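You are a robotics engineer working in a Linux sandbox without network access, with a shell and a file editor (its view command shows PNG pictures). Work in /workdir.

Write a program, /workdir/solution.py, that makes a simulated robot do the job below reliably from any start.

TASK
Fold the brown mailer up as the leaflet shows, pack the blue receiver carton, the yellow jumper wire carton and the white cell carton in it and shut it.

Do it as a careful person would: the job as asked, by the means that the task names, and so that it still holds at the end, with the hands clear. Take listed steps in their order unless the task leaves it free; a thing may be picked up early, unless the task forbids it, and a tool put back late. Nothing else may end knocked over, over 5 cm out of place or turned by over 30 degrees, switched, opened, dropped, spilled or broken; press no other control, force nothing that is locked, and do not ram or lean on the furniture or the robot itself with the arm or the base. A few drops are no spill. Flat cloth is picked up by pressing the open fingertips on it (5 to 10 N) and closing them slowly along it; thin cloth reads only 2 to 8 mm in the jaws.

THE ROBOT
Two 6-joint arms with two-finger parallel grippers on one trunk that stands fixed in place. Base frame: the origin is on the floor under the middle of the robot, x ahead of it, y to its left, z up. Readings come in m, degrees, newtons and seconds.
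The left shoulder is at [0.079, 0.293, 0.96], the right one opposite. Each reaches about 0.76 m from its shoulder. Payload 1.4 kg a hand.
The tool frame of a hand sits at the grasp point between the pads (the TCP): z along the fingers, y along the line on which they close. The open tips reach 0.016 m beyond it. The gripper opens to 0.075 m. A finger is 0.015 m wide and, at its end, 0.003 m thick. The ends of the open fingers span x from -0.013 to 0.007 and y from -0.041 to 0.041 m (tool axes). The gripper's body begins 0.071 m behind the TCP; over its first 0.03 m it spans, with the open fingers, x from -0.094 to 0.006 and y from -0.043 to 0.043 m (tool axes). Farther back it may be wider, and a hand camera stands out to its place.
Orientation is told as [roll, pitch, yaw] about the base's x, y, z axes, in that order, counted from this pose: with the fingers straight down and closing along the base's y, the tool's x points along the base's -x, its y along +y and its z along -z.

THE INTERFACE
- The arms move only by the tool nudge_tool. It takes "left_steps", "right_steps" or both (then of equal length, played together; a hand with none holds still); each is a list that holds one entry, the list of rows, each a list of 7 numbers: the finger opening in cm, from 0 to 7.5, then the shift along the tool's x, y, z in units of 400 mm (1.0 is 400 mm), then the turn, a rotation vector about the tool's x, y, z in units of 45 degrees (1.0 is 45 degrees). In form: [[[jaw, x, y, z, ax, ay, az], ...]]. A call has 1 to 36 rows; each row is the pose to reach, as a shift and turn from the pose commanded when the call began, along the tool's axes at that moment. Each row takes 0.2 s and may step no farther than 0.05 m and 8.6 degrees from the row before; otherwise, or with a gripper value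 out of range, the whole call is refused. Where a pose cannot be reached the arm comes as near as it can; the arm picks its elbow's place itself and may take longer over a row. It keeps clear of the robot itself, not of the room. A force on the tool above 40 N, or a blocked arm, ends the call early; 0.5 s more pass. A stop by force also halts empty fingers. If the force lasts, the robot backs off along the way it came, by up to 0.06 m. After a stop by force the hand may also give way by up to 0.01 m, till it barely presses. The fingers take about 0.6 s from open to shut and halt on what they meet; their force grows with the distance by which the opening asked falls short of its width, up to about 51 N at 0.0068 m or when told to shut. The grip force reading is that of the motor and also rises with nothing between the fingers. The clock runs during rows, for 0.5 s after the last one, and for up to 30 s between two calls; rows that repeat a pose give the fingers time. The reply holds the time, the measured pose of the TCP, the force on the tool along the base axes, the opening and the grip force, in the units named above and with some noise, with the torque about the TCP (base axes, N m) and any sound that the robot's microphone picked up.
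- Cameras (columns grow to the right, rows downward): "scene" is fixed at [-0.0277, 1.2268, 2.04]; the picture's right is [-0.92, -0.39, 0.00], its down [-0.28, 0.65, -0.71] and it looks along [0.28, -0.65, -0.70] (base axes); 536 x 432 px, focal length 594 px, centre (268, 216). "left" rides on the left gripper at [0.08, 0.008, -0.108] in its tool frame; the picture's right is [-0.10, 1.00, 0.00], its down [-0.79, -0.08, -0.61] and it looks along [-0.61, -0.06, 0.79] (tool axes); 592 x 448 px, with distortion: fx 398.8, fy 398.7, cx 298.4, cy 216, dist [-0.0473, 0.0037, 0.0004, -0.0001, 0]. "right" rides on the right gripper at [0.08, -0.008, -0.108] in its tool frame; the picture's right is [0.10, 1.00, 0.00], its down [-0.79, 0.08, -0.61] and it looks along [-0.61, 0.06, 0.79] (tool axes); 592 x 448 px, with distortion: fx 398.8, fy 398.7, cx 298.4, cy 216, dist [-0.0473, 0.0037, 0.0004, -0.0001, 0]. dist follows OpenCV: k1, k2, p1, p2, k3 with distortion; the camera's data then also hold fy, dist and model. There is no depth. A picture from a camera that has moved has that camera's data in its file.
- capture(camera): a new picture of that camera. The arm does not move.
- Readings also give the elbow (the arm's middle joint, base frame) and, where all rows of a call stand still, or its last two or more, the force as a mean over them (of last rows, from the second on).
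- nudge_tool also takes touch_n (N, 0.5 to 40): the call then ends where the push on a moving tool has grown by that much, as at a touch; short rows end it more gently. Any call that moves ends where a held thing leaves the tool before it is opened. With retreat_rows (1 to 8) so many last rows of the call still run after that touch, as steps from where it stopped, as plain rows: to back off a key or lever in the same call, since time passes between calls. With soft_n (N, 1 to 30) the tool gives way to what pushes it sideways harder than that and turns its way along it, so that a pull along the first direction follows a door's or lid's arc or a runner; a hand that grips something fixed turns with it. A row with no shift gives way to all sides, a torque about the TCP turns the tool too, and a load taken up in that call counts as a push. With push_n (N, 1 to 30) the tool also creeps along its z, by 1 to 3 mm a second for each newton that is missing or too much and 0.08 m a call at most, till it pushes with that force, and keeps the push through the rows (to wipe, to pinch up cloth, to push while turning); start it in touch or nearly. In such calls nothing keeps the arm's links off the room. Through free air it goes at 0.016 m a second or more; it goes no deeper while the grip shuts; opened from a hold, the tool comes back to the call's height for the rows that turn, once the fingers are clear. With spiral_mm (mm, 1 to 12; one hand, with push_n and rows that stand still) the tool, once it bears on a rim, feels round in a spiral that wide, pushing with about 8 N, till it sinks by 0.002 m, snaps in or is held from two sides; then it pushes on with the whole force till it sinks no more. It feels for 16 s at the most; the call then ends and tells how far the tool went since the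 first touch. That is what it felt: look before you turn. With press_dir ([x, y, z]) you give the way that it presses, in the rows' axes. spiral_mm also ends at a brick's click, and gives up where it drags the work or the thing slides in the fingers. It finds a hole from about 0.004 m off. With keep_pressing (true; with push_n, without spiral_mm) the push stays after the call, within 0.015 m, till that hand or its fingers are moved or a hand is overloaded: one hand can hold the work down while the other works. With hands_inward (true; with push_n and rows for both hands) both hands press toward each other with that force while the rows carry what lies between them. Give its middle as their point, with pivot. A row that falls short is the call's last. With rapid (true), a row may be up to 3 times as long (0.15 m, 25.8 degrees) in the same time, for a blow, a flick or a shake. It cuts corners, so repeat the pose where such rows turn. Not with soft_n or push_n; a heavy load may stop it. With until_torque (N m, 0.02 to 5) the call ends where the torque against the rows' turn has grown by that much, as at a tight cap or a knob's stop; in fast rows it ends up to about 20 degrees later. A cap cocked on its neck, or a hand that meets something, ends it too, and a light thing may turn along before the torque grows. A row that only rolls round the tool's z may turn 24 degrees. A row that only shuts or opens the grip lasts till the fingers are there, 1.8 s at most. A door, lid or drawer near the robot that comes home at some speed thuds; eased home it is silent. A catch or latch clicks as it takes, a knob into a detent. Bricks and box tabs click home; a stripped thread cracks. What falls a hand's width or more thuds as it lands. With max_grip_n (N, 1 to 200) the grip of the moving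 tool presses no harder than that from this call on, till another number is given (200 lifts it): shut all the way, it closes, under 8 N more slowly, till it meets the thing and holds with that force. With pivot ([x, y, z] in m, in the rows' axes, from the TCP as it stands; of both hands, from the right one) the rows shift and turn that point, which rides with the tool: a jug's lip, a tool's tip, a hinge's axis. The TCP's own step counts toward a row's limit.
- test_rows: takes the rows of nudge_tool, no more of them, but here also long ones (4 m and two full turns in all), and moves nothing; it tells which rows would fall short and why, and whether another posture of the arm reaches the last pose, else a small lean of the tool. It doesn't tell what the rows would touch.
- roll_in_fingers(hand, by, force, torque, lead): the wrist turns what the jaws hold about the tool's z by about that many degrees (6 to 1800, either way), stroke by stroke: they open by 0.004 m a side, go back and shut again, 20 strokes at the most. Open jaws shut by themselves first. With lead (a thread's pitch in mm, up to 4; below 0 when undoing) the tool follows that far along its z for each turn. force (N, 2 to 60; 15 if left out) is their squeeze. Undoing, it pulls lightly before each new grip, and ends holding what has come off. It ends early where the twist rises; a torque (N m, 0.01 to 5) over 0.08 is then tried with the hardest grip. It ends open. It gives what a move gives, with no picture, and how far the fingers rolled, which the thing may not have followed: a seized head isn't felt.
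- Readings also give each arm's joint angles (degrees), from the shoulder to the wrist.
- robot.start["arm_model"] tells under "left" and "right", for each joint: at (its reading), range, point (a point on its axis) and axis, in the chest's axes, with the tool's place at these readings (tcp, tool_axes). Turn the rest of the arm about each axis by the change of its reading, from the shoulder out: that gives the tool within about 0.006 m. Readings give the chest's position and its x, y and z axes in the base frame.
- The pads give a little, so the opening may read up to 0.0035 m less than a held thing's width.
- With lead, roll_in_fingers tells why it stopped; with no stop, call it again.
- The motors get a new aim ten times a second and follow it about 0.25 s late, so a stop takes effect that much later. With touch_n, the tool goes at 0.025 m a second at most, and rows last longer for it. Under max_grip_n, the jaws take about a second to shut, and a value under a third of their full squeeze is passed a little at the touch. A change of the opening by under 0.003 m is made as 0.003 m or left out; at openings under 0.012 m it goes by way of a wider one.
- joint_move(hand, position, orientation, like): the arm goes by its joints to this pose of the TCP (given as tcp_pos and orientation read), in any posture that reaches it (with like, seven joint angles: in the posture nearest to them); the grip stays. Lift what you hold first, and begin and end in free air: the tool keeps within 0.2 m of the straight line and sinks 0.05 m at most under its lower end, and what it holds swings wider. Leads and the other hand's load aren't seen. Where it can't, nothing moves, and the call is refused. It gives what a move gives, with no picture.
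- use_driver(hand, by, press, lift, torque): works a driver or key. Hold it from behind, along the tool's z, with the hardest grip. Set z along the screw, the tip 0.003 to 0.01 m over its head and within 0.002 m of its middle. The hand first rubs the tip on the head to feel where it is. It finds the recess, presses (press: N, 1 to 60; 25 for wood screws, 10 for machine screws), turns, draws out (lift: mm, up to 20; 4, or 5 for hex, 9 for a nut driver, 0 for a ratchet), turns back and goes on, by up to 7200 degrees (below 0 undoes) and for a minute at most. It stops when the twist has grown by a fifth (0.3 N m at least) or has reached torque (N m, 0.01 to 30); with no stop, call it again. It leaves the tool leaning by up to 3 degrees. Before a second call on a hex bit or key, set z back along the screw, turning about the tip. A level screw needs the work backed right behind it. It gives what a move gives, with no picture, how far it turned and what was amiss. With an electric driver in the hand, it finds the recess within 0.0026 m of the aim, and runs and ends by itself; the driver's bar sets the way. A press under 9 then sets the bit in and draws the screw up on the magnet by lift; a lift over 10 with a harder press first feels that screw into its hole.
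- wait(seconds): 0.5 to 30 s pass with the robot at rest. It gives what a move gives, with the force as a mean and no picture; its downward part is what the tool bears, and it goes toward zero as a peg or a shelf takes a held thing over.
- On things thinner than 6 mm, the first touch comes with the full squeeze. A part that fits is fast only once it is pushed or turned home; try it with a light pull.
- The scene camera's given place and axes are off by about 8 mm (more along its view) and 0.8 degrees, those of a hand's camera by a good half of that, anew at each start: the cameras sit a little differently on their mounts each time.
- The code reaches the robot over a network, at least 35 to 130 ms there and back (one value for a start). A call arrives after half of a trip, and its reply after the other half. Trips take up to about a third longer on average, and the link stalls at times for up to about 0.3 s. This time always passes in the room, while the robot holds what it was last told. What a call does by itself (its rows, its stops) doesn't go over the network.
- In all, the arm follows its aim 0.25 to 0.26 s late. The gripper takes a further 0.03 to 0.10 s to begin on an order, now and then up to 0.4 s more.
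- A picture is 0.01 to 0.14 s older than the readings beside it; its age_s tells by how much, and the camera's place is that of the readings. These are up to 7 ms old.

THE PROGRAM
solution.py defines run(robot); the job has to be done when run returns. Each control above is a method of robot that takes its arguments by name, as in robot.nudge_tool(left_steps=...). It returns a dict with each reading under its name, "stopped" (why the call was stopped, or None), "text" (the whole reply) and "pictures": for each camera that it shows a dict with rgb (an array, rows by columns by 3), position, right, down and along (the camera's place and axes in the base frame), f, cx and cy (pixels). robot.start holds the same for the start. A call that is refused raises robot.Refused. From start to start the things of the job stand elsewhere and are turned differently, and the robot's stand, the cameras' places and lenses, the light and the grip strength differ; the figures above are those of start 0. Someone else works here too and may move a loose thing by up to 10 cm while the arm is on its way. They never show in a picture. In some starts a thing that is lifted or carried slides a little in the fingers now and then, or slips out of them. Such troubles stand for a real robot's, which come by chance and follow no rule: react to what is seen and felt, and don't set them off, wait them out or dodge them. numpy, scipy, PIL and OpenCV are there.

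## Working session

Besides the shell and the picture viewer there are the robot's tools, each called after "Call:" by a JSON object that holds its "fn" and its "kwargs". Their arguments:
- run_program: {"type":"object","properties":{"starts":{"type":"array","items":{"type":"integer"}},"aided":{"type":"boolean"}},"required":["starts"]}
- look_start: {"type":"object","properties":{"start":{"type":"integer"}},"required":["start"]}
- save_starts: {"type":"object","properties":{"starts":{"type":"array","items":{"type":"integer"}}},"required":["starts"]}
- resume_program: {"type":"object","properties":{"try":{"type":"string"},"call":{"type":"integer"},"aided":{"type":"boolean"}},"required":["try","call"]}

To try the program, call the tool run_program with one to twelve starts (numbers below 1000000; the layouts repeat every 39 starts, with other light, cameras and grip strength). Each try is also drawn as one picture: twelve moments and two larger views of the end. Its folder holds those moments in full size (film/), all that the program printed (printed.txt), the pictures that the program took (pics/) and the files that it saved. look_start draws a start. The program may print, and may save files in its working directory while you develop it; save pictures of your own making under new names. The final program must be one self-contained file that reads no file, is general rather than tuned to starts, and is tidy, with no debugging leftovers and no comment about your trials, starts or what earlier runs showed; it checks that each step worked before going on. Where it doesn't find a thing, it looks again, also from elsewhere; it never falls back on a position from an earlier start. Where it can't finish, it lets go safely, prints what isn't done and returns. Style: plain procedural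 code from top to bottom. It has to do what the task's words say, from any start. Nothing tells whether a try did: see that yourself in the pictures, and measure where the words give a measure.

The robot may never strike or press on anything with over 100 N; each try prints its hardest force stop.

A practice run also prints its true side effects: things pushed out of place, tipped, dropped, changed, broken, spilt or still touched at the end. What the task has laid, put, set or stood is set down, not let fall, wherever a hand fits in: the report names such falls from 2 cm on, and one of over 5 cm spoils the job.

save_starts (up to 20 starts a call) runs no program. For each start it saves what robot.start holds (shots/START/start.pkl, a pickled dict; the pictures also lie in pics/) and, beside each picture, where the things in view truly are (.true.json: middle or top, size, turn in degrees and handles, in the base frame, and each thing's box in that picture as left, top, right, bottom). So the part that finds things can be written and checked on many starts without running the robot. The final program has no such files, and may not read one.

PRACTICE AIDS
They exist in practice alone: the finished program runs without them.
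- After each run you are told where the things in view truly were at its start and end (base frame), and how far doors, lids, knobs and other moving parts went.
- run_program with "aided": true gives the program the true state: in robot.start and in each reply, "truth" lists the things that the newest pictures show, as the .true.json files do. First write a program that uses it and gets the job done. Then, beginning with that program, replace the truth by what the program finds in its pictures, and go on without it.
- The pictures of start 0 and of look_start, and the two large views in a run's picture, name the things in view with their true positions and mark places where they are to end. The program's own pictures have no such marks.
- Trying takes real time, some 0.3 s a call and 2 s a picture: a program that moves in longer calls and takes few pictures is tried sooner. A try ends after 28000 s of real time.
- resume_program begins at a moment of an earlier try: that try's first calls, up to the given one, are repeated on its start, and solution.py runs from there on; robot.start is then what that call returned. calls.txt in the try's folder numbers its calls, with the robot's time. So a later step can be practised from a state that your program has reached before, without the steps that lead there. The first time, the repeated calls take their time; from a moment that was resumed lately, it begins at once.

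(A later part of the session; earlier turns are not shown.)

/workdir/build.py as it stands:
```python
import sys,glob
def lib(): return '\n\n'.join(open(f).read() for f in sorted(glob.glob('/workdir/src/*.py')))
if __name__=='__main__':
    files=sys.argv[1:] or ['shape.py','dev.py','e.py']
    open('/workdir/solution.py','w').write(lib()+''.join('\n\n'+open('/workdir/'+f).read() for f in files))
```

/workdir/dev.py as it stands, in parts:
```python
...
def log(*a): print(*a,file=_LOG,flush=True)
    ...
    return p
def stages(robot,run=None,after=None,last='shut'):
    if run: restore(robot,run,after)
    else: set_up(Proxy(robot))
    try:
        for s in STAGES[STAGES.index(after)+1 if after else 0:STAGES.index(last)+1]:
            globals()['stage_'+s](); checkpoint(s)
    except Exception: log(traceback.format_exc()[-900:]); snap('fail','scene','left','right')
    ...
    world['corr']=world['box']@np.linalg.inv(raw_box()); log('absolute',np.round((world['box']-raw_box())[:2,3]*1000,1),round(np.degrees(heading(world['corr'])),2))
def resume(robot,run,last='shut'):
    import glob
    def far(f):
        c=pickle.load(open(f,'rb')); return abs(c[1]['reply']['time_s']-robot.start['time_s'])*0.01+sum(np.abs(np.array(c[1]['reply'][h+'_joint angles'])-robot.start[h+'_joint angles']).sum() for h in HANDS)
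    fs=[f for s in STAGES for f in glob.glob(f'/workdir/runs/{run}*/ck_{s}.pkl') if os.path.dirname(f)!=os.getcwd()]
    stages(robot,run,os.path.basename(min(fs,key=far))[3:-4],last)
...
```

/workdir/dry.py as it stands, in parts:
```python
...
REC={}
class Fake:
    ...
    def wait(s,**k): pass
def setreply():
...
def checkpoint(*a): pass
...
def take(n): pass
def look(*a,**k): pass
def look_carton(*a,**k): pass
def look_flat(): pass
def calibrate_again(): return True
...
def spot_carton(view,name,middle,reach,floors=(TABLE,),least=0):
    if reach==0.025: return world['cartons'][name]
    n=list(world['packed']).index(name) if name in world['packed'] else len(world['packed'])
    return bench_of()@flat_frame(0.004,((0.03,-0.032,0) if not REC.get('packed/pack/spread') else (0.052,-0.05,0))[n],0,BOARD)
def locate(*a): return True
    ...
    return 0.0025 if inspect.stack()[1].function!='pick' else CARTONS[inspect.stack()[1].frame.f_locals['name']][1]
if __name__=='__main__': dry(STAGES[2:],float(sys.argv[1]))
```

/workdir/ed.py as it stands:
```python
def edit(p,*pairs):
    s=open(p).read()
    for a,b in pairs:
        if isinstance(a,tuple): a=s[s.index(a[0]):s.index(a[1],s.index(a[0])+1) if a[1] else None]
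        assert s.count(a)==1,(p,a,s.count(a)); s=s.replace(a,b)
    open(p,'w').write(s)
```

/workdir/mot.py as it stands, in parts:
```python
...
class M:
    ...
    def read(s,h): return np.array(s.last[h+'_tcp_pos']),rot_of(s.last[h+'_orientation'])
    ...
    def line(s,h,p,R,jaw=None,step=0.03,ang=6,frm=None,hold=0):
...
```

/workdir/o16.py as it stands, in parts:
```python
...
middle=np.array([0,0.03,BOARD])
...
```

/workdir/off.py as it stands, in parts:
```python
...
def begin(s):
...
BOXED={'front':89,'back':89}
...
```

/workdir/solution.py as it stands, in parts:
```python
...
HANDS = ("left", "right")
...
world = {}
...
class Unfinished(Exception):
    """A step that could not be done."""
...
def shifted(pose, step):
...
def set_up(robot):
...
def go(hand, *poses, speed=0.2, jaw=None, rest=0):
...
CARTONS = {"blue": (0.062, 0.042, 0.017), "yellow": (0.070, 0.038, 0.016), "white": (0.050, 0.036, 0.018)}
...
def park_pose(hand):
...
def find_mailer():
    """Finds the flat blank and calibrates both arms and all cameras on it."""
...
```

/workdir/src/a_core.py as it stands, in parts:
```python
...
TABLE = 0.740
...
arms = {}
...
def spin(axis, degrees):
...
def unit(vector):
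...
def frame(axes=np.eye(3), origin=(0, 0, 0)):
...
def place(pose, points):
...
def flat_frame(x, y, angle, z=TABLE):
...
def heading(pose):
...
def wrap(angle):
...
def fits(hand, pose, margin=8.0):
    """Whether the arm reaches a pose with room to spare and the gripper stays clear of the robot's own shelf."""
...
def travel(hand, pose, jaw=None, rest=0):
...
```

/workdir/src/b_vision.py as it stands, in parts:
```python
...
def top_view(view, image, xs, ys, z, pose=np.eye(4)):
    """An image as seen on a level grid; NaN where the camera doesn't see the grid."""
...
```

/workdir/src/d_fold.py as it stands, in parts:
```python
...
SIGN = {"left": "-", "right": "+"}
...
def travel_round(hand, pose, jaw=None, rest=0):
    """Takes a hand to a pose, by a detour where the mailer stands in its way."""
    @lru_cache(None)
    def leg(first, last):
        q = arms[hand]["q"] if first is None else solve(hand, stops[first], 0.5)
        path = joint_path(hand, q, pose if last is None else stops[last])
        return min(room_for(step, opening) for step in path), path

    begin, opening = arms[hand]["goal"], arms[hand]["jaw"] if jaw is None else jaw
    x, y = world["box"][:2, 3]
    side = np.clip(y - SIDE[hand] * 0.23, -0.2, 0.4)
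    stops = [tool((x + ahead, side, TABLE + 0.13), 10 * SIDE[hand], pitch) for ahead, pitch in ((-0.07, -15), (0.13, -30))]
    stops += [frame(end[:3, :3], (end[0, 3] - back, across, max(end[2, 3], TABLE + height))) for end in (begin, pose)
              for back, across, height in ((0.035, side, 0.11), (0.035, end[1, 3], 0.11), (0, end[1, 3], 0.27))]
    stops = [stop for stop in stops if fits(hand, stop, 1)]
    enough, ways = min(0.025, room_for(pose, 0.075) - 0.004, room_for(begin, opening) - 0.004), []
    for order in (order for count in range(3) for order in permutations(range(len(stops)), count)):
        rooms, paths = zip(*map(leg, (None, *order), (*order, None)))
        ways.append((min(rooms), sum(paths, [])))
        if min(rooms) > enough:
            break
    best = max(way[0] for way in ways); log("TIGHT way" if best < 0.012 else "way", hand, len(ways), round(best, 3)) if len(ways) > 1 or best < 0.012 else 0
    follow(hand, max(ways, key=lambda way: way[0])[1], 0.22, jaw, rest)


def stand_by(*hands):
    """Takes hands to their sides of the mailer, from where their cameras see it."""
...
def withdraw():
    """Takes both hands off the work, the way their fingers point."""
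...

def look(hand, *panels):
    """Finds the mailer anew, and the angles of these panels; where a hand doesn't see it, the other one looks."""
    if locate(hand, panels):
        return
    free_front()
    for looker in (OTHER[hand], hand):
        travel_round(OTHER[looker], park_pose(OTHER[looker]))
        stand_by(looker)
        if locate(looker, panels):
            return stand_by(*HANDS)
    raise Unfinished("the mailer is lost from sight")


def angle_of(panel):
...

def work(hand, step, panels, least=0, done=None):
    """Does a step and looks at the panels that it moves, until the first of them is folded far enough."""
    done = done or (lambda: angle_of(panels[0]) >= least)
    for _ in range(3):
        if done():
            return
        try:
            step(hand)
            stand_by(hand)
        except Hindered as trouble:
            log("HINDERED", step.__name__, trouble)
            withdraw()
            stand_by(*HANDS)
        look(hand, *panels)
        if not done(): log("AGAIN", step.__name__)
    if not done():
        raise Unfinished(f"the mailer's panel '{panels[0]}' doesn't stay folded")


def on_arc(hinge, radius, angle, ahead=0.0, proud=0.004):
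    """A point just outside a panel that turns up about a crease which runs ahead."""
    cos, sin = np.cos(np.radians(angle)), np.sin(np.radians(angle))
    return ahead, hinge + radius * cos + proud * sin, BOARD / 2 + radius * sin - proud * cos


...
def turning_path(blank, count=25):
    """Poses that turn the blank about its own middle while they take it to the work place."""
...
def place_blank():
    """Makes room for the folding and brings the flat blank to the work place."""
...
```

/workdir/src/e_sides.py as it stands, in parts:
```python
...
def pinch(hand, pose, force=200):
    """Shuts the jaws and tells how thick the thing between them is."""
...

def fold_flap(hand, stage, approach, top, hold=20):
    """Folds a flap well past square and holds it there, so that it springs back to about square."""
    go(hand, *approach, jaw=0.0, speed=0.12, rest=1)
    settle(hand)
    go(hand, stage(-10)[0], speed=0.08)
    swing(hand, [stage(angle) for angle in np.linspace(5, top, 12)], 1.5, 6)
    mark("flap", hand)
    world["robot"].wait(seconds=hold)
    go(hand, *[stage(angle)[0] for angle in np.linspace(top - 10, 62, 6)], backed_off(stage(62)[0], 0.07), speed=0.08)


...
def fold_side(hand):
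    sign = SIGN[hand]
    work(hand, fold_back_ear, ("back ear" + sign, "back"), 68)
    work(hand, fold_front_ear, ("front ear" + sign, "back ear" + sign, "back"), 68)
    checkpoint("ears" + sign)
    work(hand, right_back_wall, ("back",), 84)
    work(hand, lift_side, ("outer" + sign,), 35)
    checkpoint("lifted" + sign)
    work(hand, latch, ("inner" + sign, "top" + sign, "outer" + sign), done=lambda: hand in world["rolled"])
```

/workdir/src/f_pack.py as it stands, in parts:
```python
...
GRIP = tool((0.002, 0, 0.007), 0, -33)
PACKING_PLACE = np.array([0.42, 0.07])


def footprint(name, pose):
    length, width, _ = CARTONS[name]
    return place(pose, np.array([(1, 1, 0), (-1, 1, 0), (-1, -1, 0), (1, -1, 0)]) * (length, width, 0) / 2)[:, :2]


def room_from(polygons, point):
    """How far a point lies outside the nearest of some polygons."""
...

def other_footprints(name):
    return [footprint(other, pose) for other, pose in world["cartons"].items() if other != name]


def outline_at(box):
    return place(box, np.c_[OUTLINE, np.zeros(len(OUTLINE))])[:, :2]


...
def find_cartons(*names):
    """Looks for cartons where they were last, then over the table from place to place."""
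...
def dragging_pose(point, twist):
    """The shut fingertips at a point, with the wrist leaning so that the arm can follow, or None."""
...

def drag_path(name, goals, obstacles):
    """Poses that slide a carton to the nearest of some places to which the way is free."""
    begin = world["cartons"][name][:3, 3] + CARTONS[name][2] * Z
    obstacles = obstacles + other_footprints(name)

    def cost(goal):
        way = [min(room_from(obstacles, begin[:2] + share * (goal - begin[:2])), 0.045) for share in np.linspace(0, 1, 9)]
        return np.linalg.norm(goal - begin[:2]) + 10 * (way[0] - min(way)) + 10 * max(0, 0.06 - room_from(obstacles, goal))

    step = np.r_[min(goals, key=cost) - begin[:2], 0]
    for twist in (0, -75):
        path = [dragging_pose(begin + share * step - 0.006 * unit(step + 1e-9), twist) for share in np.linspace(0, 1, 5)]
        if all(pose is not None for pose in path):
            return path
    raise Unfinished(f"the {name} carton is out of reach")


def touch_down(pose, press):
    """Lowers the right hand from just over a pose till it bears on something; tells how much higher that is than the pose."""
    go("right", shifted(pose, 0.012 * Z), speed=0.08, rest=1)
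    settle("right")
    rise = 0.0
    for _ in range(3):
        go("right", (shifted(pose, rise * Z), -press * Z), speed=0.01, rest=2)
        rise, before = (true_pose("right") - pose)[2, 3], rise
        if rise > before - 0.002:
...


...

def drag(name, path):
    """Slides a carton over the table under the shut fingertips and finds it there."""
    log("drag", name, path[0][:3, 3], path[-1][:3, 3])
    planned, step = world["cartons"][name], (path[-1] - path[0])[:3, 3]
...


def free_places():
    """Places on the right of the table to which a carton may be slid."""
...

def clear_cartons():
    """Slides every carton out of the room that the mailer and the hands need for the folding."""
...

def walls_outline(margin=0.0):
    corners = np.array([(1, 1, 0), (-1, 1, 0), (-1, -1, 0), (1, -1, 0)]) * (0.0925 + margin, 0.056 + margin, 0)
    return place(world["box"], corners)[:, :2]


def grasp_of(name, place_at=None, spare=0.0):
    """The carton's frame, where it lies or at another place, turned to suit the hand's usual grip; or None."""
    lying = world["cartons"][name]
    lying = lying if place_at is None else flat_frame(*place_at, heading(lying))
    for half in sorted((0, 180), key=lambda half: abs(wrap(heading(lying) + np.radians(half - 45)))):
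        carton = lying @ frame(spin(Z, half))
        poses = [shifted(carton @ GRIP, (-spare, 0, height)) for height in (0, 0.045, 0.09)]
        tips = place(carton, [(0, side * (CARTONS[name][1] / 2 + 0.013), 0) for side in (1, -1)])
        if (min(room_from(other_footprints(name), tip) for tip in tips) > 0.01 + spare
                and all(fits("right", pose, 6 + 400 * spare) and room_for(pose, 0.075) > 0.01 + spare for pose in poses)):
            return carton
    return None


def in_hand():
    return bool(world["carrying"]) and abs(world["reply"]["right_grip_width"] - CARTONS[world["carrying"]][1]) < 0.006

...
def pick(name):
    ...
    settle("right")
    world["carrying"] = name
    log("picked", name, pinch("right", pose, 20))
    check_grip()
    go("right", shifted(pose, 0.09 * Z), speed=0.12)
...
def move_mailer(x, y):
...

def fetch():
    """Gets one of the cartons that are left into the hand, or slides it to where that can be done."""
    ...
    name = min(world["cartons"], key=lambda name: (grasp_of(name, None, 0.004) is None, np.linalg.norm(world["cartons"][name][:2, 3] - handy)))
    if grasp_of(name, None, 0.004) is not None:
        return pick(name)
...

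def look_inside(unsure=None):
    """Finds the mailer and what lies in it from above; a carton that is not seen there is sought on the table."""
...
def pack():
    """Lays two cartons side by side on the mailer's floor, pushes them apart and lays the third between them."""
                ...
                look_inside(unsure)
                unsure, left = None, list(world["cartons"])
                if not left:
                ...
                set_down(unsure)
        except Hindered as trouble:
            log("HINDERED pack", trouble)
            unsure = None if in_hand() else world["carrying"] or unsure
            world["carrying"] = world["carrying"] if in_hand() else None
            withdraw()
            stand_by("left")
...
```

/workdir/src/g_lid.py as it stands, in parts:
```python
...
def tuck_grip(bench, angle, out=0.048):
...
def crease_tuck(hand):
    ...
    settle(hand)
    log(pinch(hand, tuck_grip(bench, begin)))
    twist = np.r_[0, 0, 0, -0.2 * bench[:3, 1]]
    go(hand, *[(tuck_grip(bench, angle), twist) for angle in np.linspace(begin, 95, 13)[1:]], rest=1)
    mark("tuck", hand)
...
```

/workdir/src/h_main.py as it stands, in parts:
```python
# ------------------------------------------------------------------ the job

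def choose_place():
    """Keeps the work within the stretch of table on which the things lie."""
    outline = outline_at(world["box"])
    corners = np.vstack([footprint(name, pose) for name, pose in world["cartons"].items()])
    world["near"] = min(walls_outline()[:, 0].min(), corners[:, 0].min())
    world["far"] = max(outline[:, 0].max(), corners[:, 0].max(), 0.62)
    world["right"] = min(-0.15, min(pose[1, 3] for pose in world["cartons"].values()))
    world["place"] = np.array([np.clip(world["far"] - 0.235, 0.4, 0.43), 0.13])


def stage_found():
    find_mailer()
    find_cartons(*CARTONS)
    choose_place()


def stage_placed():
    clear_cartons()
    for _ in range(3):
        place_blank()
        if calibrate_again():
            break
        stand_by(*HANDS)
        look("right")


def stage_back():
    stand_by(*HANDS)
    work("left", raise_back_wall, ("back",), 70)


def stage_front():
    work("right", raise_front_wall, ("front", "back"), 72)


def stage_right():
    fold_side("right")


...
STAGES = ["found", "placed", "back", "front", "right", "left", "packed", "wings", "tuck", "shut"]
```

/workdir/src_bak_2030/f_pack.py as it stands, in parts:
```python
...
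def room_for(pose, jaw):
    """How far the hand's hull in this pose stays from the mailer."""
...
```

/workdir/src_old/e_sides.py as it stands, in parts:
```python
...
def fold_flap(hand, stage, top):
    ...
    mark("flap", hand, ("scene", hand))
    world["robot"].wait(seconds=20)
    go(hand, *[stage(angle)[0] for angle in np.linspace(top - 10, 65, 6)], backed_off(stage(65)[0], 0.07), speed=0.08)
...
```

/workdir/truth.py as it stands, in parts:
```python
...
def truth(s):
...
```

View /workdir/start0/pics/000_scene.png

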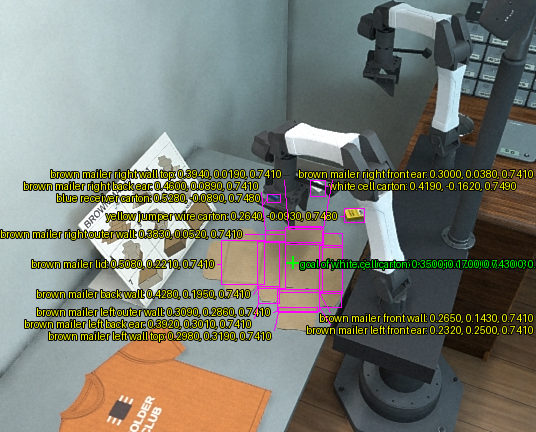

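```bash
cd /workdir && cp -r src src_bak_2350 && cat truth.py && ls shots | wc -l && python3 - <<'EOF'
from ed import edit
edit('src/d_fold.py',
('''    best = max(way[0] for way in ways); log("TIGHT way" if best < 0.012 else "way", hand, len(ways), round(best, 3)) if len(ways) > 1 or best < 0.012 else 0
''','''    log("TIGHT way", hand, len(ways), round(max(way[0] for way in ways), 3)) if max(way[0] for way in ways) < 0.012 else 0
'''),
('''def look(hand, *panels):''','''def recover():
    """Takes both hands off the work and back to their sides."""
    for _ in range(3):
        with suppress(Hindered):
            withdraw()
            return stand_by(*HANDS)
    raise Unfinished("the hands can't get clear of the work")


def look(hand, *panels):'''),
(('def work(hand','def on_arc'),'''def work(hand, step, panels, least=0, done=None):
    """Does a step and looks at the panels that it moves, until the first of them is folded far enough."""
    for _ in range(4):
        try:
            step(hand)
            stand_by(hand)
        except Hindered:
            log("HINDERED", step.__name__, sys.exc_info()[1])
            recover()
        look(hand, *panels)
        if done() if done else angle_of(panels[0]) >= least:
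            return
        log("AGAIN", step.__name__)
    raise Unfinished(f"the mailer's panel '{panels[0]}' doesn't stay folded")


'''),
('''        except Hindered as trouble:
            log("HINDERED place", trouble)
            withdraw()
            stand_by(*HANDS)
''','''        except Hindered:
            log("HINDERED place", sys.exc_info()[1])
            recover()
'''))
edit('src/e_sides.py',
('''    work(hand, right_back_wall, ("back",), 84)''','''    work(hand, right_back_wall, ("back",), 81)'''),
('''def fold_flap(hand, stage, approach, top, hold=20):''','''def fold_flap(hand, stage, approach, top):'''),
('wait(seconds=hold)','wait(seconds=20)'))
edit('src/g_lid.py',
('''    log(pinch(hand, tuck_grip(bench, begin)))
''','''    pinch(hand, tuck_grip(bench, begin))
    log("tuck pinched", world["reply"][hand + "_grip_width"])
'''))
edit('src/f_pack.py',
('''    world["carrying"] = name
    log("picked", name, pinch("right", pose, 20))
''','''    world.update(carrying=name, taken_at=pose)
    pinch("right", pose, 20)
    log("picked", name, world["reply"]["right_grip_width"])
'''),
(('def fetch():','    if grasp_of(name, None, 0.004) is not None'),'''def fetch(name):
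    """Gets a carton into the hand, or slides it to where that can be done."""
'''),
('                    fetch()','                    fetch(left[0])'),
('unsure, left = None, list(world["cartons"])','unsure, left = None, [name for name in CARTONS if name in world["cartons"]]'),
('''        except Hindered as trouble:
            log("HINDERED pack", trouble)''','''        except Hindered:
            log("HINDERED pack", sys.exc_info()[1])'''))
open('src/h_main.py','w').write('''# ------------------------------------------------------------------ the job

def choose_place():
    """Keeps the work within the stretch of table on which the things lie."""
    outline = outline_at(world["box"])
    corners = np.vstack([footprint(name, pose) for name, pose in world["cartons"].items()])
    world["near"] = min(walls_outline()[:, 0].min(), corners[:, 0].min())
    world["far"] = max(outline[:, 0].max(), corners[:, 0].max(), 0.62)
    world["right"] = min(-0.15, min(pose[1, 3] for pose in world["cartons"].values()))
    world["place"] = np.array([np.clip(world["far"] - 0.235, 0.4, 0.43), 0.13])


def find_things():
    find_mailer()
    find_cartons(*CARTONS)
    choose_place()


def lay_out_blank():
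    """Brings the blank to the work place and refines the calibration there."""
    for _ in range(3):
        place_blank()
        if calibrate_again():
            return
        stand_by(*HANDS)
        look("right")


def raise_walls():
    stand_by(*HANDS)
    work("left", raise_back_wall, ("back",), 70)
    checkpoint("back")
    work("right", raise_front_wall, ("front", "back"), 72)


def fold_lid_flaps():
    stand_by("left")
    look("left")
    for hand in ("right", "left"):
        work(hand, fold_wing, ("wing" + SIGN[hand], "lid"), 83)
    checkpoint("wings")
    work("right", crease_tuck, ("tuck", "lid"), 35)


def clear_hands():
    for hand in HANDS:
        travel_round(hand, park_pose(hand), 0.075)


def give_up():
    """Lets go of the mailer, puts a carton in the hand back where it lay and takes the hands away."""
    if "place" not in world:
        return
    with suppress(Unfinished, Hindered, world["robot"].Refused):
        recover()
        if in_hand():
            travel_round("right", shifted(world["taken_at"], 0.09 * Z))
            pose = shifted(world["taken_at"], touch_down(world["taken_at"], 2.5) * Z)
            go("right", pose, jaw=CARTONS[world["carrying"]][1] + 0.015, rest=3)
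            world["carrying"] = None
            go("right", shifted(pose, 0.09 * Z))
        clear_hands()


JOB = (("find the mailer and the cartons", find_things),
       ("slide the blank to the work place", lay_out_blank),
       ("raise the back and front walls", raise_walls),
       ("fold the right side", lambda: fold_side("right")),
       ("fold the left side", lambda: fold_side("left")),
       ("pack the cartons", pack),
       ("fold the lid's wings and tuck", fold_lid_flaps),
       ("shut the lid", lambda: work("left", shut_lid, ("lid", "tuck"), 92)),
       ("park the hands", clear_hands))


def run(robot):
    set_up(robot)
    for number, (_, step) in enumerate(JOB):
        try:
            step()
        except (Unfinished, Hindered, robot.Refused) as trouble:
            give_up()
            print(f"Stopped: {trouble}. Not done: " + "; ".join(name for name, _ in JOB[number:]) + ".")
            return
    print("The mailer is folded, packed and shut.")
''')
edit('dev.py',
("def stages(robot,run=None","STAGES=['found','placed','front','right','left','packed','tuck','shut','parked']\nfor _s,(_w,_f) in zip(STAGES,JOB): globals()['stage_'+_s]=_f\ndef stages(robot,run=None"),
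("def stages(robot,run=None,after=None,last='shut'):","def stages(robot,run=None,after=None,last='parked'):"),
("def resume(robot,run,last='shut'):","def resume(robot,run,last='parked'):"))
edit('dry.py',("def look(*a,**k): pass","def look(*a,**k):\n    if angle_of('lid')>80: world['angles']['lid']=95"))
open('final.py','w').write('''import re,build
s=build.lib()
s=re.sub(r'^ *(log|mark|fine|checkpoint|trace|cartons|found_box)\\(.*\\n','',s,flags=re.M)
open('/workdir/solution.py','w').write(s)
''')
EOF
python3 dry.py 0.43; python3 final.py; python3 -m pyflakes solution.py; wc solution.py
```

```text
import json,pickle,numpy as np
def truth(s):
    T={}
    for c in ['scene','left','right']:
        for t in json.load(open(f'/workdir/shots/{s}/pics/000_{c}.true.json'))['things']: T[t['name']]=t
    m=np.array(T['brown mailer']['centre']); 
    a=[]
    for n,ref in (('back wall',90),('front wall',-90),('left outer wall',180),('right outer wall',0),('left inner wall',180),('right inner wall',0),('lid',90)):
        t=T.get('brown mailer '+n)
        if t: d=np.array(t['centre'])-m; a.append((d[0]+1j*d[1])*np.exp(-1j*np.radians(ref))*np.hypot(d[0],d[1]))
    return np.array([m[0],m[1],np.angle(sum(a))]),T
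def start(s): return pickle.load(open(f'/workdir/shots/{s}/start.pkl','rb'))
39
raise_walls/raise_back_wall J=7 lJ4
raise_walls/raise_front_wall J=3 lJ4 | A=0.038 m5/body
<lambda>/fold_back_ear/fold_flap E=47 l
<lambda>/fold_side/right_back_wall J=0 lJ4 | E=22 l
pack/fetch/pick x=0.019 r
pack/pick/touch_down x=0.028 r
fold_lid_flaps/crease_tuck J=9 rJ4
[]
 2083 11935 95480 solution.py
python3.13: No module named pyflakes
```

```bash
cd /workdir && for d in runs/099_* runs/097_* runs/096_* runs/095_* runs/094_* runs/093_*; do [ -f $d/log.txt ] && echo $d $(grep -E "^j13" $d/log.txt | grep -o "back=[0-9.]*" | tr '\n' ' ') $(grep -E "^look l.*back=" $d/log.txt | grep -o " back=[0-9/]*" | tr '\n' ' '); done
```

```text
runs/099_start0 back=86/87
runs/099_start19 back=86.2 back=88.7 back=86/87 back=89/88 back=89/89
runs/099_start3 back=87.1 back=88.7 back=86/87 back=89/88 back=89/89
runs/099_start5 back=86.0 back=88.7 back=86/86 back=89/88 back=89/89
runs/099_start7 back=88.0 back=88.7 back=87/87 back=89/88 back=89/89
runs/099_start9 back=86.1 back=88.7 back=87/87 back=89/88 back=89/89
runs/097_start29
runs/096_start29
runs/095_start29
runs/094_start29
runs/093_start12 back=87.3 back=88.8 back=87/87 back=89/88 back=89/89
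runs/093_start29 back=88.8 back=88.8 back=88/89 back=89/88 back=89/89
runs/093_start37 back=86.6 back=88.8 back=86/87 back=89/88 back=89/89
runs/093_start5 back=86/86
```

```bash
cd /workdir && python3 - <<'EOF'
from ed import edit
edit('src/e_sides.py',
('''    work(hand, right_back_wall, ("back",), 81)''','''    if not world["rolled"]:
        work(hand, right_back_wall, ("back",), 81)'''))
EOF
python3 dry.py 0.43
cat > o32.py <<'EOF'
# carton logistics on all layouts (kinematic)
import sys
ARG=sys.argv[1:]
exec(open('dry.py').read().split("if __name__")[0])
from shapely_free import *
EOF
cat > o32.py <<'EOF'
# carton logistics on all layouts (kinematic)
import sys
ARG=sys.argv[1:]
exec(open('dry.py').read().split("if __name__")[0])
def play(aims,**o):
    for h,rows in aims.items(): arms[h]['sent'],arms[h]['jaw']=rows[:36][-1]
    setreply(); return ''
EV=[]
def sep(a,b):
    return min(min(room_from([a],p) for p in edgepts(b)),min(room_from([b],p) for p in edgepts(a)))
def edgepts(c): return [p+(q-p)*t for p,q in zip(c,np.roll(c,-1,0)) for t in (0,.25,.5,.75)]
_drag=drag
def drag(name,path):
    step=(path[-1]-path[0])[:3,3]; P=world['cartons'][name]
    obs=other_footprints(name); box=[walls_outline()] if world['rolled'] else [outline_at(world['box'])]
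    m=min([sep(footprint(name,shifted(P,step*t)),o) for t in np.linspace(0,1,12) for o in obs]+[1]); b=min(sep(footprint(name,shifted(P,step*t)),box[0]) for t in np.linspace(0,1,12))
    EV.append(f"drag {name[0]} {np.linalg.norm(step)*1000:.0f}"+(f" TOUCH {m*1000:.0f}" if m<0.004 else '')+(f" BOX {b*1000:.0f}" if b<0.002 else ''))
    _drag(name,path)
_pick=pick
def pick(name):
    EV.append('pick '+name[0]); _pick(name)
_bm=bring_mailer
def bring_mailer(*a): EV.append('box'); _bm(*a)
def log(*a):
    if 'TIGHT' in str(a[0]): EV.append('TIGHT %s'%a[-1])
for s in map(int,ARG) if ARG else range(39):
    begin(s); world['robot']=Fake(); REC.clear(); EV.clear()
    m,T=truth(s); world['box']=flat_frame(*m); world['cartons']={}
    for n in CARTONS:
        t=[v for k,v in T.items() if k.startswith(n)]
        if t: world['cartons'][n]=flat_frame(*t[0]['centre'][:2],np.radians(t[0]['yaw']+90))
    try:
        choose_place()
        for h in HANDS: travel(h,park_pose(h))
        clear_cartons(); EV.append('|')
        world.update(box=flat_frame(0.42,0.07,-np.pi/2),place=PACKING_PLACE,angles=dict(BOXED),rolled=['left','right'])
        _sp=spread
        def spread(name): REC['packed/pack/spread']=1
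        pack()
    except Exception as e: EV.append('FAIL '+repr(e))
    print(s,len(world['packed']),', '.join(EV),flush=True)
EOF
(timeout 550 python3 o32.py $(seq 0 19) > /tmp/a.txt &  timeout 550 python3 o32.py $(seq 20 38) > /tmp/b.txt; wait); cat /tmp/a.txt /tmp/b.txt
```

```text
raise_walls/raise_back_wall J=7 lJ4
raise_walls/raise_front_wall J=3 lJ4 | A=0.038 m5/body
<lambda>/fold_back_ear/fold_flap E=47 l
pack/fetch/pick x=0.019 r
pack/pick/touch_down x=0.028 r
fold_lid_flaps/crease_tuck J=9 rJ4
[]
0 3 drag y 39, drag b 59, |, pick b, drag y 105, pick y, pick w
1 3 drag b 26, drag y 186, |, pick b, pick y, drag w 185, pick w
2 3 drag w 31, drag b 49, |, drag b 159 TOUCH -20, pick b, pick y, pick w
3 3 |, pick b, pick y, pick w
4 3 |, pick b, box, drag y 16, box, pick y, pick w
5 3 |, drag b 34, pick b, pick y, pick w
6 3 drag y 72, |, box, drag b 233, box, pick b, pick y, drag w 181, pick w
7 3 drag y 27, drag b 74, |, pick b, box, drag y 67, box, pick y, drag w 149, pick w
8 3 drag w 59, |, box, drag b 210 TOUCH -14, box, box, drag b 17, box, pick b, drag y 59, pick y, drag w 137, pick w
9 3 drag y 82, drag w 112, |, box, drag b 139 TOUCH -21, box, pick b, pick y, pick w
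10 3 drag b 35, |, pick b, box, drag y 277 TOUCH -17, box, pick y, box, drag w 95, box, pick w
11 3 drag w 28, drag y 65, |, drag b 163 TOUCH -20, pick b, pick y, pick w
12 2 |, pick b, pick y, FAIL Unfinished('the white carton is out of reach')
13 3 |, drag b 146 TOUCH -2, pick b, pick y, pick w
14 0 drag b 263 TOUCH -8 BOX -9, |, FAIL Unfinished('there is no place at which the blue carton can be picked up')
15 3 |, pick b, pick y, pick w
16 3 drag b 37, drag w 74, |, pick b, drag y 58, pick y, pick w
17 3 drag b 26, drag w 52, |, pick b, box, drag y 236 TOUCH -8, box, pick y, pick w
18 3 drag y 75, |, drag b 91 TOUCH -5, pick b, pick y, pick w
19 3 drag b 85, |, pick b, box, drag y 278 TOUCH -13, box, pick y, box, drag w 162, box, pick w
20 3 drag y 26, drag b 83, |, pick b, drag y 164, TIGHT 0.009, pick y, box, drag w 280, box, pick w
21 3 drag b 74, |, pick b, drag y 111, pick y, box, drag w 234, box, pick w
22 3 drag w 51, drag b 68, |, box, drag b 209 TOUCH -21, box, pick b, pick y, pick w
23 3 drag b 33, drag y 36, |, pick b, drag y 152 TOUCH -0, pick y, pick w
24 3 |, drag b 22, pick b, pick y, drag w 117, pick w
25 3 drag y 56, drag w 58, |, box, drag b 211 TOUCH -6, box, pick b, pick y, pick w
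26 3 drag y 115, |, pick b, drag y 191 TOUCH -16, pick y, pick w
27 3 |, drag b 19, pick b, pick y, drag w 46, TIGHT 0.007, pick w
28 3 drag y 61, drag w 90, |, drag b 39, pick b, box, drag y 254 TOUCH -10, box, pick y, pick w
29 3 drag y 50, drag w 86, |, drag b 36, pick b, pick y, drag w 105, pick w
30 3 drag w 70, |, pick b, pick y, drag w 43, TIGHT 0.006, pick w
31 0 drag y 25, drag w 37, drag b 300, |, FAIL Unfinished('there is no place at which the blue carton can be picked up')
32 3 drag w 67, |, pick b, drag y 115, TIGHT 0.009, pick y, pick w
33 3 drag y 23, |, drag b 34, pick b, pick y, drag w 137, pick w
34 3 drag b 48, drag y 195, |, pick b, TIGHT 0.011, drag y 193, TIGHT 0.011, pick y, drag w 77, pick w
35 3 drag y 112 TOUCH -3, drag b 65, |, drag b 21, pick b, pick y, drag w 62, pick w
36 3 drag b 110, drag y 135, |, drag b 42, pick b, pick y, pick w
37 3 drag y 176, drag w 83, |, pick b, drag y 33, pick y, drag w 160, pick w
38 3 drag y 32, drag w 153, |, pick b, pick y, box, drag w 124, box, pick w
```

```bash
cd /workdir && cat > o33.py <<'EOF'
exec(open('off.py').read())
tiles=[]
for s in range(39):
    V=begin(s); v=V['scene']; v['free'][:]=1
    xs=np.arange(0.05,1.0,0.005); ys=np.arange(-0.65,0.55,0.005)
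    im=np.stack([np.nan_to_num(top_view(v,v['rgb'][...,c].astype(np.float32),xs,ys,TABLE)) for c in (2,1,0)],-1).astype(np.uint8)
    im=np.ascontiguousarray(im.transpose(1,0,2)[::-1,::-1])
    px=lambda p:(int((ys[-1]-p[1])/0.005),int((xs[-1]-p[0])/0.005))
    m,T=truth(s)
    for n,c in zip(CARTONS,((255,0,0),(0,200,255),(0,0,255))):
        t=[v for k,v in T.items() if k.startswith(n)]
        if t: cv2.polylines(im,[np.array([px(p) for p in footprint(n,flat_frame(*t[0]['centre'][:2],np.radians(t[0]['yaw']+90)))])],True,c,1)
    for y in (-0.15,-0.3): cv2.line(im,px((0.2,y)),px((0.7,y)),(0,255,0),1)
    cv2.putText(im,str(s),(2,14),0,0.5,(0,0,255),2); tiles.append(im)
tiles.append(tiles[0]*0)
cv2.imwrite('v/a.png',np.vstack([np.hstack(tiles[i:i+8]) for i in range(0,40,8)]))
EOF
python3 o33.py
```

```text
(no output)
```

View /workdir/v/a.png

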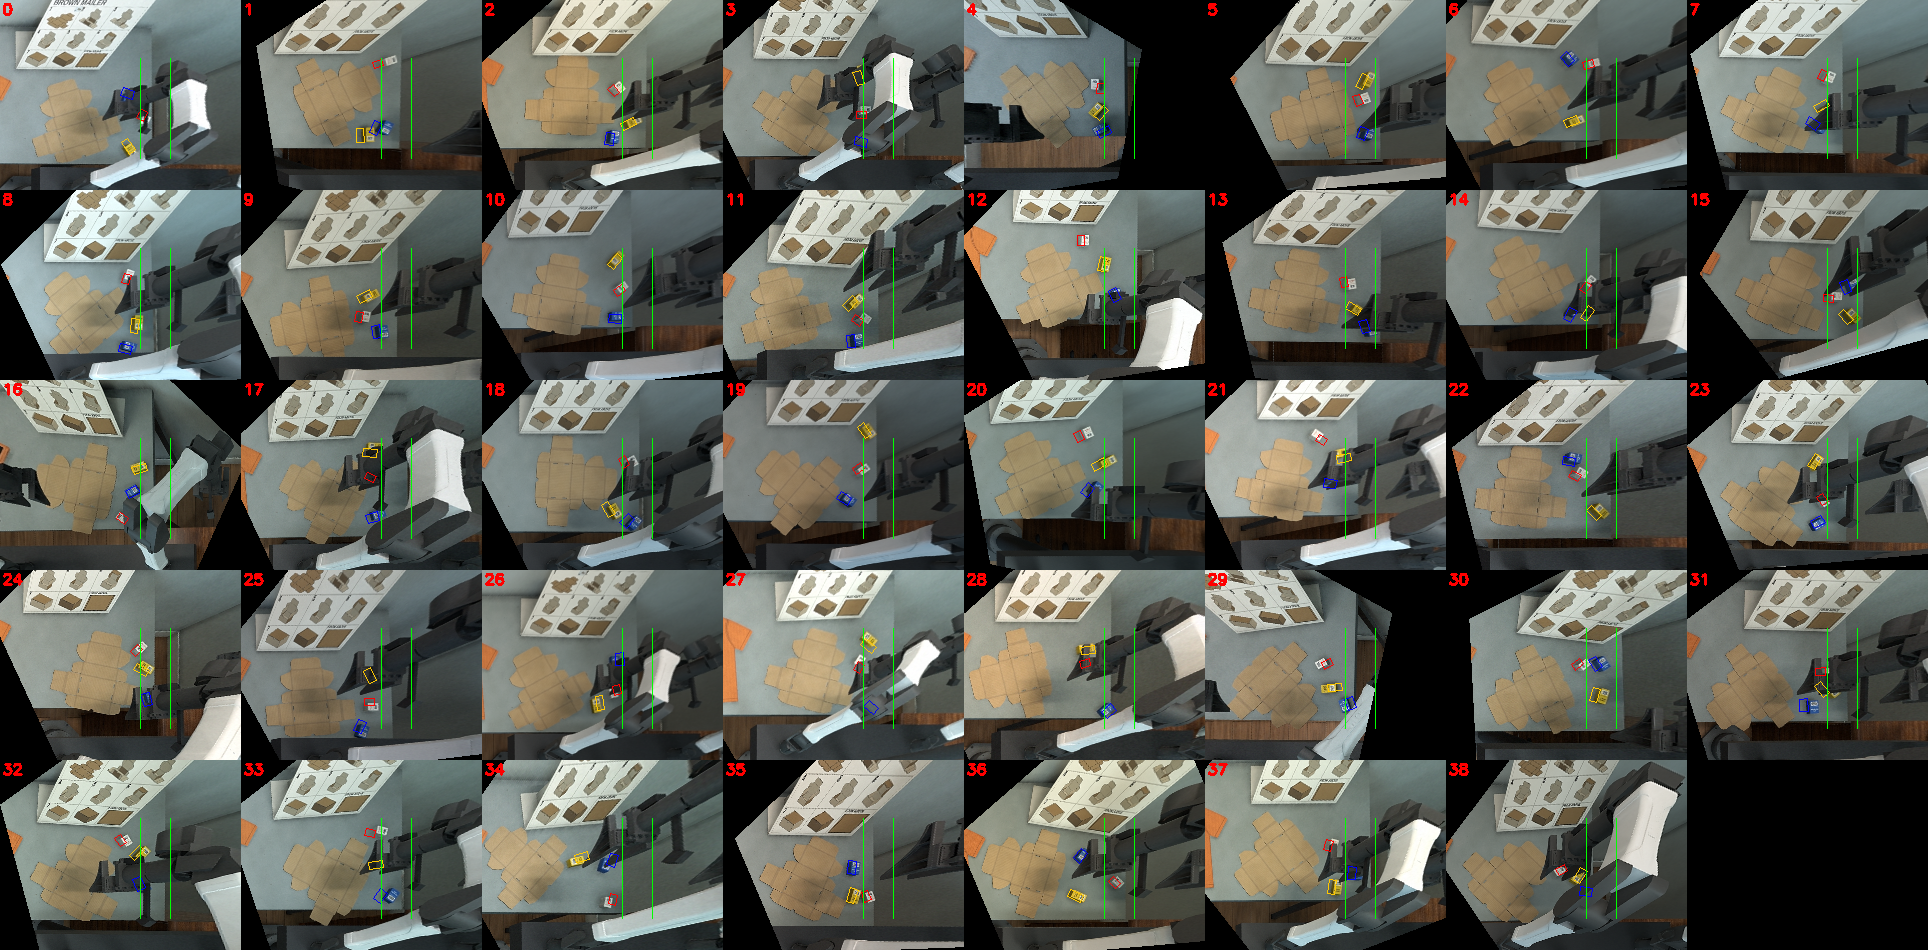

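```bash
cd /workdir && cat > o34.py <<'EOF'
exec(open('off.py').read())
import time
begin(12)
m,T=truth(12); print([ (k,t['centre']) for k,t in T.items() if 'carton' in k])
xs=np.arange(0.18,0.80,0.02); t=time.time()
print('      '+''.join('%d'%(round(x*100)//10%10) for x in xs)); print('      '+''.join('%d'%(round(x*100)%10) for x in xs))
for y in np.arange(0.08,-0.27,-0.03):
    print('%5.2f '%y+''.join('.12#'[(dragging_pose(np.array([x,y,TABLE+0.018]),0) is not None)+2*(dragging_pose(np.array([x,y,TABLE+0.018]),-75) is not None)] for x in xs))
print(time.time()-t)
print(np.degrees(arms['right']['range']))
world.update(box=flat_frame(0.42,0.07,-np.pi/2),place=PACKING_PLACE,angles=dict(BOXED),rolled=['left','right'])
xs=np.arange(0.24,0.66,0.02)
for y in np.arange(-0.06,-0.25,-0.03):
    row=[]
    for h in (0,30,60,90,120,135,150):
        world['cartons']={'blue':flat_frame(0,0,np.radians(h))}
        row.append(''.join('#' if grasp_of('blue',(x,y),0.012) is not None else '+' if grasp_of('blue',(x,y),0.0) is not None else '.' for x in xs))
    print('%5.2f '%y+' '.join(row))
EOF
python3 o34.py
```

```text
[('blue receiver carton', [0.471, -0.203, 0.748]), ('yellow jumper wire carton', [0.624, -0.142, 0.748]), ('white cell carton', [0.742, -0.035, 0.749])]
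      12222233333444445555566666777778
      80246802468024680246802468024680
 0.08 ....2##################222......
 0.05 ..##2###################222.....
 0.02 .########################222....
-0.01 .#########################22....
-0.04 .#########################222...
-0.07 .##########################22...
-0.10 .##########################222..
-0.13 .###########################22..
-0.16 .###########################222.
-0.19 .############################22.
-0.22 .############################22.
-0.25 .############################22.
22.86082935333252
[[-148.  173.]
 [ -88.  118.]
 [   2.  175.]
 [ -88.   88.]
 [   2.  178.]
 [-118.  118.]]
-0.06 ..................... .....+............+## ...###+..........+##. ####++++........+.... +###................. .##++................ +....................
-0.09 ......++............. .....+#..........+### ...######+......+###. ########........+#... +####++++............ .###++............... .....+...............
-0.12 ......+###.......+++# .....+#####...++##### ...#########+..+####. ##########++++++##... +#########..+........ .#+.+#+.............. .....+#+++...........
-0.15 ......+############## .....+######++####### ...################## ##################... +#######+++++........ ....+#####+.......... .....+######.+.......
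-0.18 ......+############## .....+############### ...################## ##################... +########............ ....+##########....+. .....+#############++
-0.21 ......+############## .....+############### ...################## ##################... ...###########+..++.. ....+############++## .....+###############
-0.24 ......+############## .....+############### ...################## #################.... ...#############+###. ....+################ .....+###############
```

```bash
cd /workdir && python3 - <<'EOF'
from ed import edit
edit('src/f_pack.py',
(('def drag_path(','def touch_down'),'''def drag_path(name, goal):
    """Poses that slide a carton to a place; a far carton is pressed nearer to the arm than at its middle."""
    begin = world["cartons"][name][:3, 3] + CARTONS[name][2] * Z
    step, home = np.r_[goal - begin[:2], 0], unit((arms["right"]["point"][0] - begin) * (1, 1, 0))
    for offset in (-0.006 * unit(step + 1e-9), 0.004 * home, 0.012 * home):
        for twist in (0, -75):
            path = [dragging_pose(begin + share * step + offset, twist) for share in np.linspace(0, 1, 5)]
            if all(pose is not None for pose in path):
                return path
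    raise Unfinished(f"the {name} carton is out of reach")


'''),
(('def free_places():','def walls_outline'),'''def passes(begins, ends, points, room):
    """Whether straight ways keep so much room from points, or at least come no nearer to them."""
    step, offset = ends - begins, points - begins
    share = np.clip((step * offset).sum(-1) / ((step ** 2).sum(-1) + 1e-9), 0, 1)
    nearest = np.linalg.norm(offset - share[..., None] * step, axis=-1)
    return nearest >= np.minimum(room, np.linalg.norm(offset, axis=-1) - 0.002)


def free_places():
    """Where the cartons lie, then the places on the right of the table to which one may be slid."""
    xs = np.arange(max(world["near"] + 0.04, 0.25), min(world["far"] - 0.02, 0.67), 0.02)
    ys = np.arange(world["right"], 0.0, 0.02)
    return np.array([pose[:2, 3] for pose in world["cartons"].values()] + [(x, y) for x in xs for y in ys])


def plan_drags(places, suits, outline):
    """The fewest drags (carton, place), past the others and an outline, after which each carton's place suits it."""
    names = list(world["cartons"])
    suits = np.array([suits[name] for name in names])
    radii = np.array([np.hypot(*CARTONS[name][:2]) / 2 for name in names])
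    rim = np.vstack([np.linspace(a, b, 2 + int(np.linalg.norm(b - a) / 0.02)) for a, b in zip(outline, np.roll(outline, 1, 0))])
    ways = np.array([passes(begin, places[:, None], rim, 0.038).all(1) for begin in places])
    ways[:, :len(names)] = False
    for share in (1.0, 0.8, 0.5):
        series = np.arange(len(names))[None, None]
        for _ in range(5):
            last, longer = series[:, -1], []
            for moved in range(len(names)):
                free = ways[last[:, moved]]
                for other in np.delete(np.arange(len(names)), moved):
                    room, lying = share * (radii[moved] + radii[other]), places[last[:, other], None]
                    free &= passes(places[last[:, moved], None], places, lying, room)
                    free &= np.linalg.norm(places - lying, axis=-1) > room + 0.01
                rows, goals = np.nonzero(free)
                state = last[rows]
                state[:, moved] = goals
                longer.append(np.concatenate([series[rows], state[:, None]], 1))
            series = np.vstack(longer)
            lacks = (~suits[np.arange(len(names)), series[:, -1]]).sum(1)
            if np.any(lacks == 0):
                tracks = places[series[lacks == 0]]
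                track = tracks[np.linalg.norm(np.diff(tracks, axis=1), axis=-1).sum((1, 2)).argmin()]
                return [(name, b) for before, after in zip(track, track[1:])
                        for name, a, b in zip(names, before, after) if np.any(a != b)]
            series = series[np.argsort(lacks + 1.5 * np.random.default_rng(0).random(len(lacks)))[:3000]]
    return []


def clear_cartons():
    """Slides every carton out of the room that the mailer and the hands need for the folding."""
    x, y = world["place"]
    needed = [outline_at(box) for box in turning_path(world["box"], 13)]
    needed.append(np.array([(x - 0.12, y), (x - 0.2, y - 0.1), (x - 0.1, y - 0.22), (x + 0.16, y - 0.22),
                            (x + 0.24, y - 0.1), (x + 0.2, y)]))
    for _ in range(9):
        clear = [min(room_from(needed, corner) for corner in footprint(*item)) > 0.004 for item in world["cartons"].items()]
        if all(clear):
            return
        places = free_places()
        suits = clear + [room_from(needed, point) > 0.046 for point in places[len(clear):]]
        drags = plan_drags(places, dict.fromkeys(world["cartons"], suits), outline_at(world["box"]))
        if not drags:
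            break
        drag(*drags[0])
    raise Unfinished("there is no room to fold the mailer")


'''),
('''def drag(name, path):
    """Slides a carton over the table under the shut fingertips and finds it there."""
''','''def drag(name, goal):
    """Slides a carton over the table under the shut fingertips and finds it there."""
    path = drag_path(name, goal)
'''),
(('def fetch(name):','def look_inside'),'''def bring_near(name):
    """Slides a carton to where it can be picked up, and others out of its way; tells whether there is a way to do that."""
    places, count = free_places(), len(world["cartons"])
    beside_mailer = (np.arange(len(places)) < count) | (places[:, 1] < PACKING_PLACE[1] - 0.19)
    suits = dict.fromkeys(world["cartons"], beside_mailer)
    suits[name] = [index >= count and beside_mailer[index] and point[0] < 0.52 and grasp_of(name, point, 0.012) is not None
                   for index, point in enumerate(places)]
    drags = plan_drags(places, suits, walls_outline() + (0, 0.14))
    log("plan", drags)
    for moved, goal in drags:
        path = drag_path(moved, goal)
        if min(min(room_for(shifted(pose, up * Z), 0.0), room_from([walls_outline()], pose[:2, 3]) - 0.03)
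               for pose in path for up in (0, 0.07)) < 0.015:
            move_mailer(*PACKING_PLACE + (0, 0.14))
        drag(moved, goal)
    return bool(drags)


def fetch(names):
    """Picks up the first of some cartons that can be got at, or slides it to where that can be done."""
    for name in names:
        if grasp_of(name, None, 0.004) is not None:
            return pick(name)
        if bring_near(name):
            return None
    raise Unfinished(f"there is no place at which the {names[0]} carton can be picked up")


'''),
('fetch(left[0])','fetch(left)'),
(('def grasp_of(','def in_hand'),'''def grasp_of(name, place_at=None, spare=0.0):
    """The carton's frame, where it lies or at another place, turned to suit the hand's usual grip; or None."""
    lying = world["cartons"][name]
    others = [footprint(*item) for item in world["cartons"].items() if item[0] != name and place_at is None]
    lying = lying if place_at is None else flat_frame(*place_at, heading(lying))
    for half in sorted((0, 180), key=lambda half: abs(wrap(heading(lying) + np.radians(half - 45)))):
        carton = lying @ frame(spin(Z, half))
        poses = [shifted(carton @ GRIP, (-spare, 0, height)) for height in (0, 0.045, 0.09)]
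        tips = place(carton, [(0, side * (CARTONS[name][1] / 2 + 0.013), 0) for side in (1, -1)])
        if (min(room_from(others, tip) for tip in tips) > 0.008 + spare
                and all(fits("right", pose, 6 + 400 * spare) and room_for(pose, 0.075) > 0.01 + spare for pose in poses)):
            return carton
    return None


'''),
(('def other_footprints','def outline_at'),''),
('''def walls_outline(margin=0.0):
    corners = np.array([(1, 1, 0), (-1, 1, 0), (-1, -1, 0), (1, -1, 0)]) * (0.0925 + margin, 0.056 + margin, 0)
    return place(world["box"], corners)[:, :2]''','''def walls_outline():
    return place(world["box"], CORNERS * (0.0925, 0.056, 0))[:, :2]'''),
('''    return place(pose, np.array([(1, 1, 0), (-1, 1, 0), (-1, -1, 0), (1, -1, 0)]) * (length, width, 0) / 2)[:, :2]''','''    return place(pose, CORNERS * (length, width, 0) / 2)[:, :2]'''),
('''PACKING_PLACE = np.array([0.42, 0.07])
''','''PACKING_PLACE = np.array([0.42, 0.07])
CORNERS = np.array([(1, 1, 0), (-1, 1, 0), (-1, -1, 0), (1, -1, 0)])
'''))
edit('o32.py',
('''def drag(name,path):
    step=(path[-1]-path[0])[:3,3]; P=world['cartons'][name]
    obs=other_footprints(name);''','''def drag(name,goal):
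    P=world['cartons'][name]; step=np.r_[goal-P[:2,3],0]
    obs=[footprint(*i) for i in world['cartons'].items() if i[0]!=name];'''),('_drag(name,path)','_drag(name,goal)'),
("    try:\n","    import time; t0=time.time()\n    try:\n"),("print(s,len(world['packed']),","print(s,round(time.time()-t0),len(world['packed']),"))
EOF
(timeout 570 python3 o32.py $(seq 0 19) > /tmp/a.txt &  timeout 570 python3 o32.py $(seq 20 38) > /tmp/b.txt; wait); cat /tmp/a.txt /tmp/b.txt
```

```text
0 6 3 drag y 29, drag b 53, |, pick b, drag y 80, pick y, pick w
1 7 3 drag b 75, drag y 104, |, pick b, drag y 45, pick y, drag w 171, pick w
2 8 3 drag w 35, drag y 11, drag b 54, |, drag y 59, drag b 62, pick b, pick y, pick w
3 4 3 |, pick b, pick y, pick w
4 6 3 |, pick b, box, drag y 17, box, pick y, pick w
5 5 3 |, drag b 44, pick b, pick y, pick w
6 10 3 drag y 66, |, box, drag b 215, box, pick b, pick y, drag w 162, pick w
7 9 3 drag y 26, drag b 72, |, pick b, drag y 80, pick y, drag w 150, pick w
8 8 3 drag w 62, |, drag y 54, drag b 87, pick b, pick y, drag w 122, pick w
9 9 3 drag w 112, drag y 83, |, box, drag b 78, drag w 80, drag b 68, box, pick b, pick y, drag w 86, pick w
10 9 3 drag b 35, |, pick b, box, drag y 171, drag y 129, box, pick y, drag w 115, TIGHT 0.011, pick w
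11 10 3 drag w 30, drag y 64, |, box, drag b 114, drag y 80, drag b 79, box, pick b, drag y 100, pick y, pick w
12 9 3 |, pick b, pick y, box, drag w 267, box, pick w
13 7 3 |, drag y 29, drag b 64, pick b, pick y, pick w
14 9 3 drag w 105, drag b 175, |, drag b 63, pick b, pick y, drag w 160, pick w
15 4 3 |, pick b, pick y, pick w
16 7 3 drag w 89, drag b 37, |, pick b, drag y 38, pick y, pick w
17 7 3 drag w 51, drag b 41, |, pick b, drag w 80, drag y 132, TIGHT 0.011, pick y, pick w
18 7 3 drag y 61, |, box, drag y 40, drag b 43, box, pick b, pick y, pick w
19 9 3 drag b 79, |, pick b, drag w 112, TIGHT 0.005, box, drag y 223, box, pick y, drag w 45, TIGHT 0.005, pick w
20 9 3 drag y 26, drag b 82, |, pick b, box, drag y 161, box, pick y, box, drag w 280, box, pick w
21 8 3 drag b 73, |, pick b, drag y 92, pick y, box, drag w 217, box, pick w
22 8 3 drag w 55, drag b 64, |, drag w 80, drag b 126, pick b, pick y, pick w
23 7 3 drag y 42, drag b 28, |, pick b, box, drag w 24, drag y 142, box, pick y, pick w
24 8 3 |, drag b 25, pick b, pick y, drag w 95, pick w
25 7 3 drag w 57, drag y 55, |, drag w 76, box, drag b 179, box, pick b, pick y, pick w
26 9 3 drag y 112, |, pick b, box, drag w 54, drag y 66, box, pick y, box, drag w 20, box, pick w
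27 7 3 |, drag b 24, pick b, pick y, drag w 42, TIGHT 0.007, pick w
28 10 3 drag w 99, drag y 60, |, drag b 44, pick b, drag w 101, drag y 122, pick y, pick w
29 9 3 drag w 75, drag y 38, |, box, drag y 56, drag b 59, box, pick b, pick y, drag w 120, TIGHT 0.009, pick w
30 8 3 drag w 64, |, pick b, pick y, drag w 100, pick w
31 12 3 drag w 51, drag y 37, drag b 116, |, drag w 20, drag y 45, TIGHT 0.007, drag b 45, pick b, box, drag y 20, box, pick y, pick w
32 8 3 drag y 21, drag w 77, |, pick b, drag y 100, TIGHT 0.009, pick y, pick w
33 8 3 drag y 24, |, drag b 42, pick b, pick y, drag w 124, pick w
34 10 3 drag y 198, drag b 47, |, pick b, TIGHT 0.011, drag y 146, pick y, drag w 76, pick w
35 10 3 drag b 144, drag y 187, |, pick b, TIGHT 0.011, drag y 22, pick y, drag w 63, pick w
36 9 3 drag y 133, drag b 109, |, drag b 44, pick b, pick y, pick w
37 9 3 drag w 95, drag y 230, |, pick b, pick y, drag w 178, pick w
38 7 3 drag w 152, drag y 34, |, pick b, pick y, box, drag w 122, box, pick w
```

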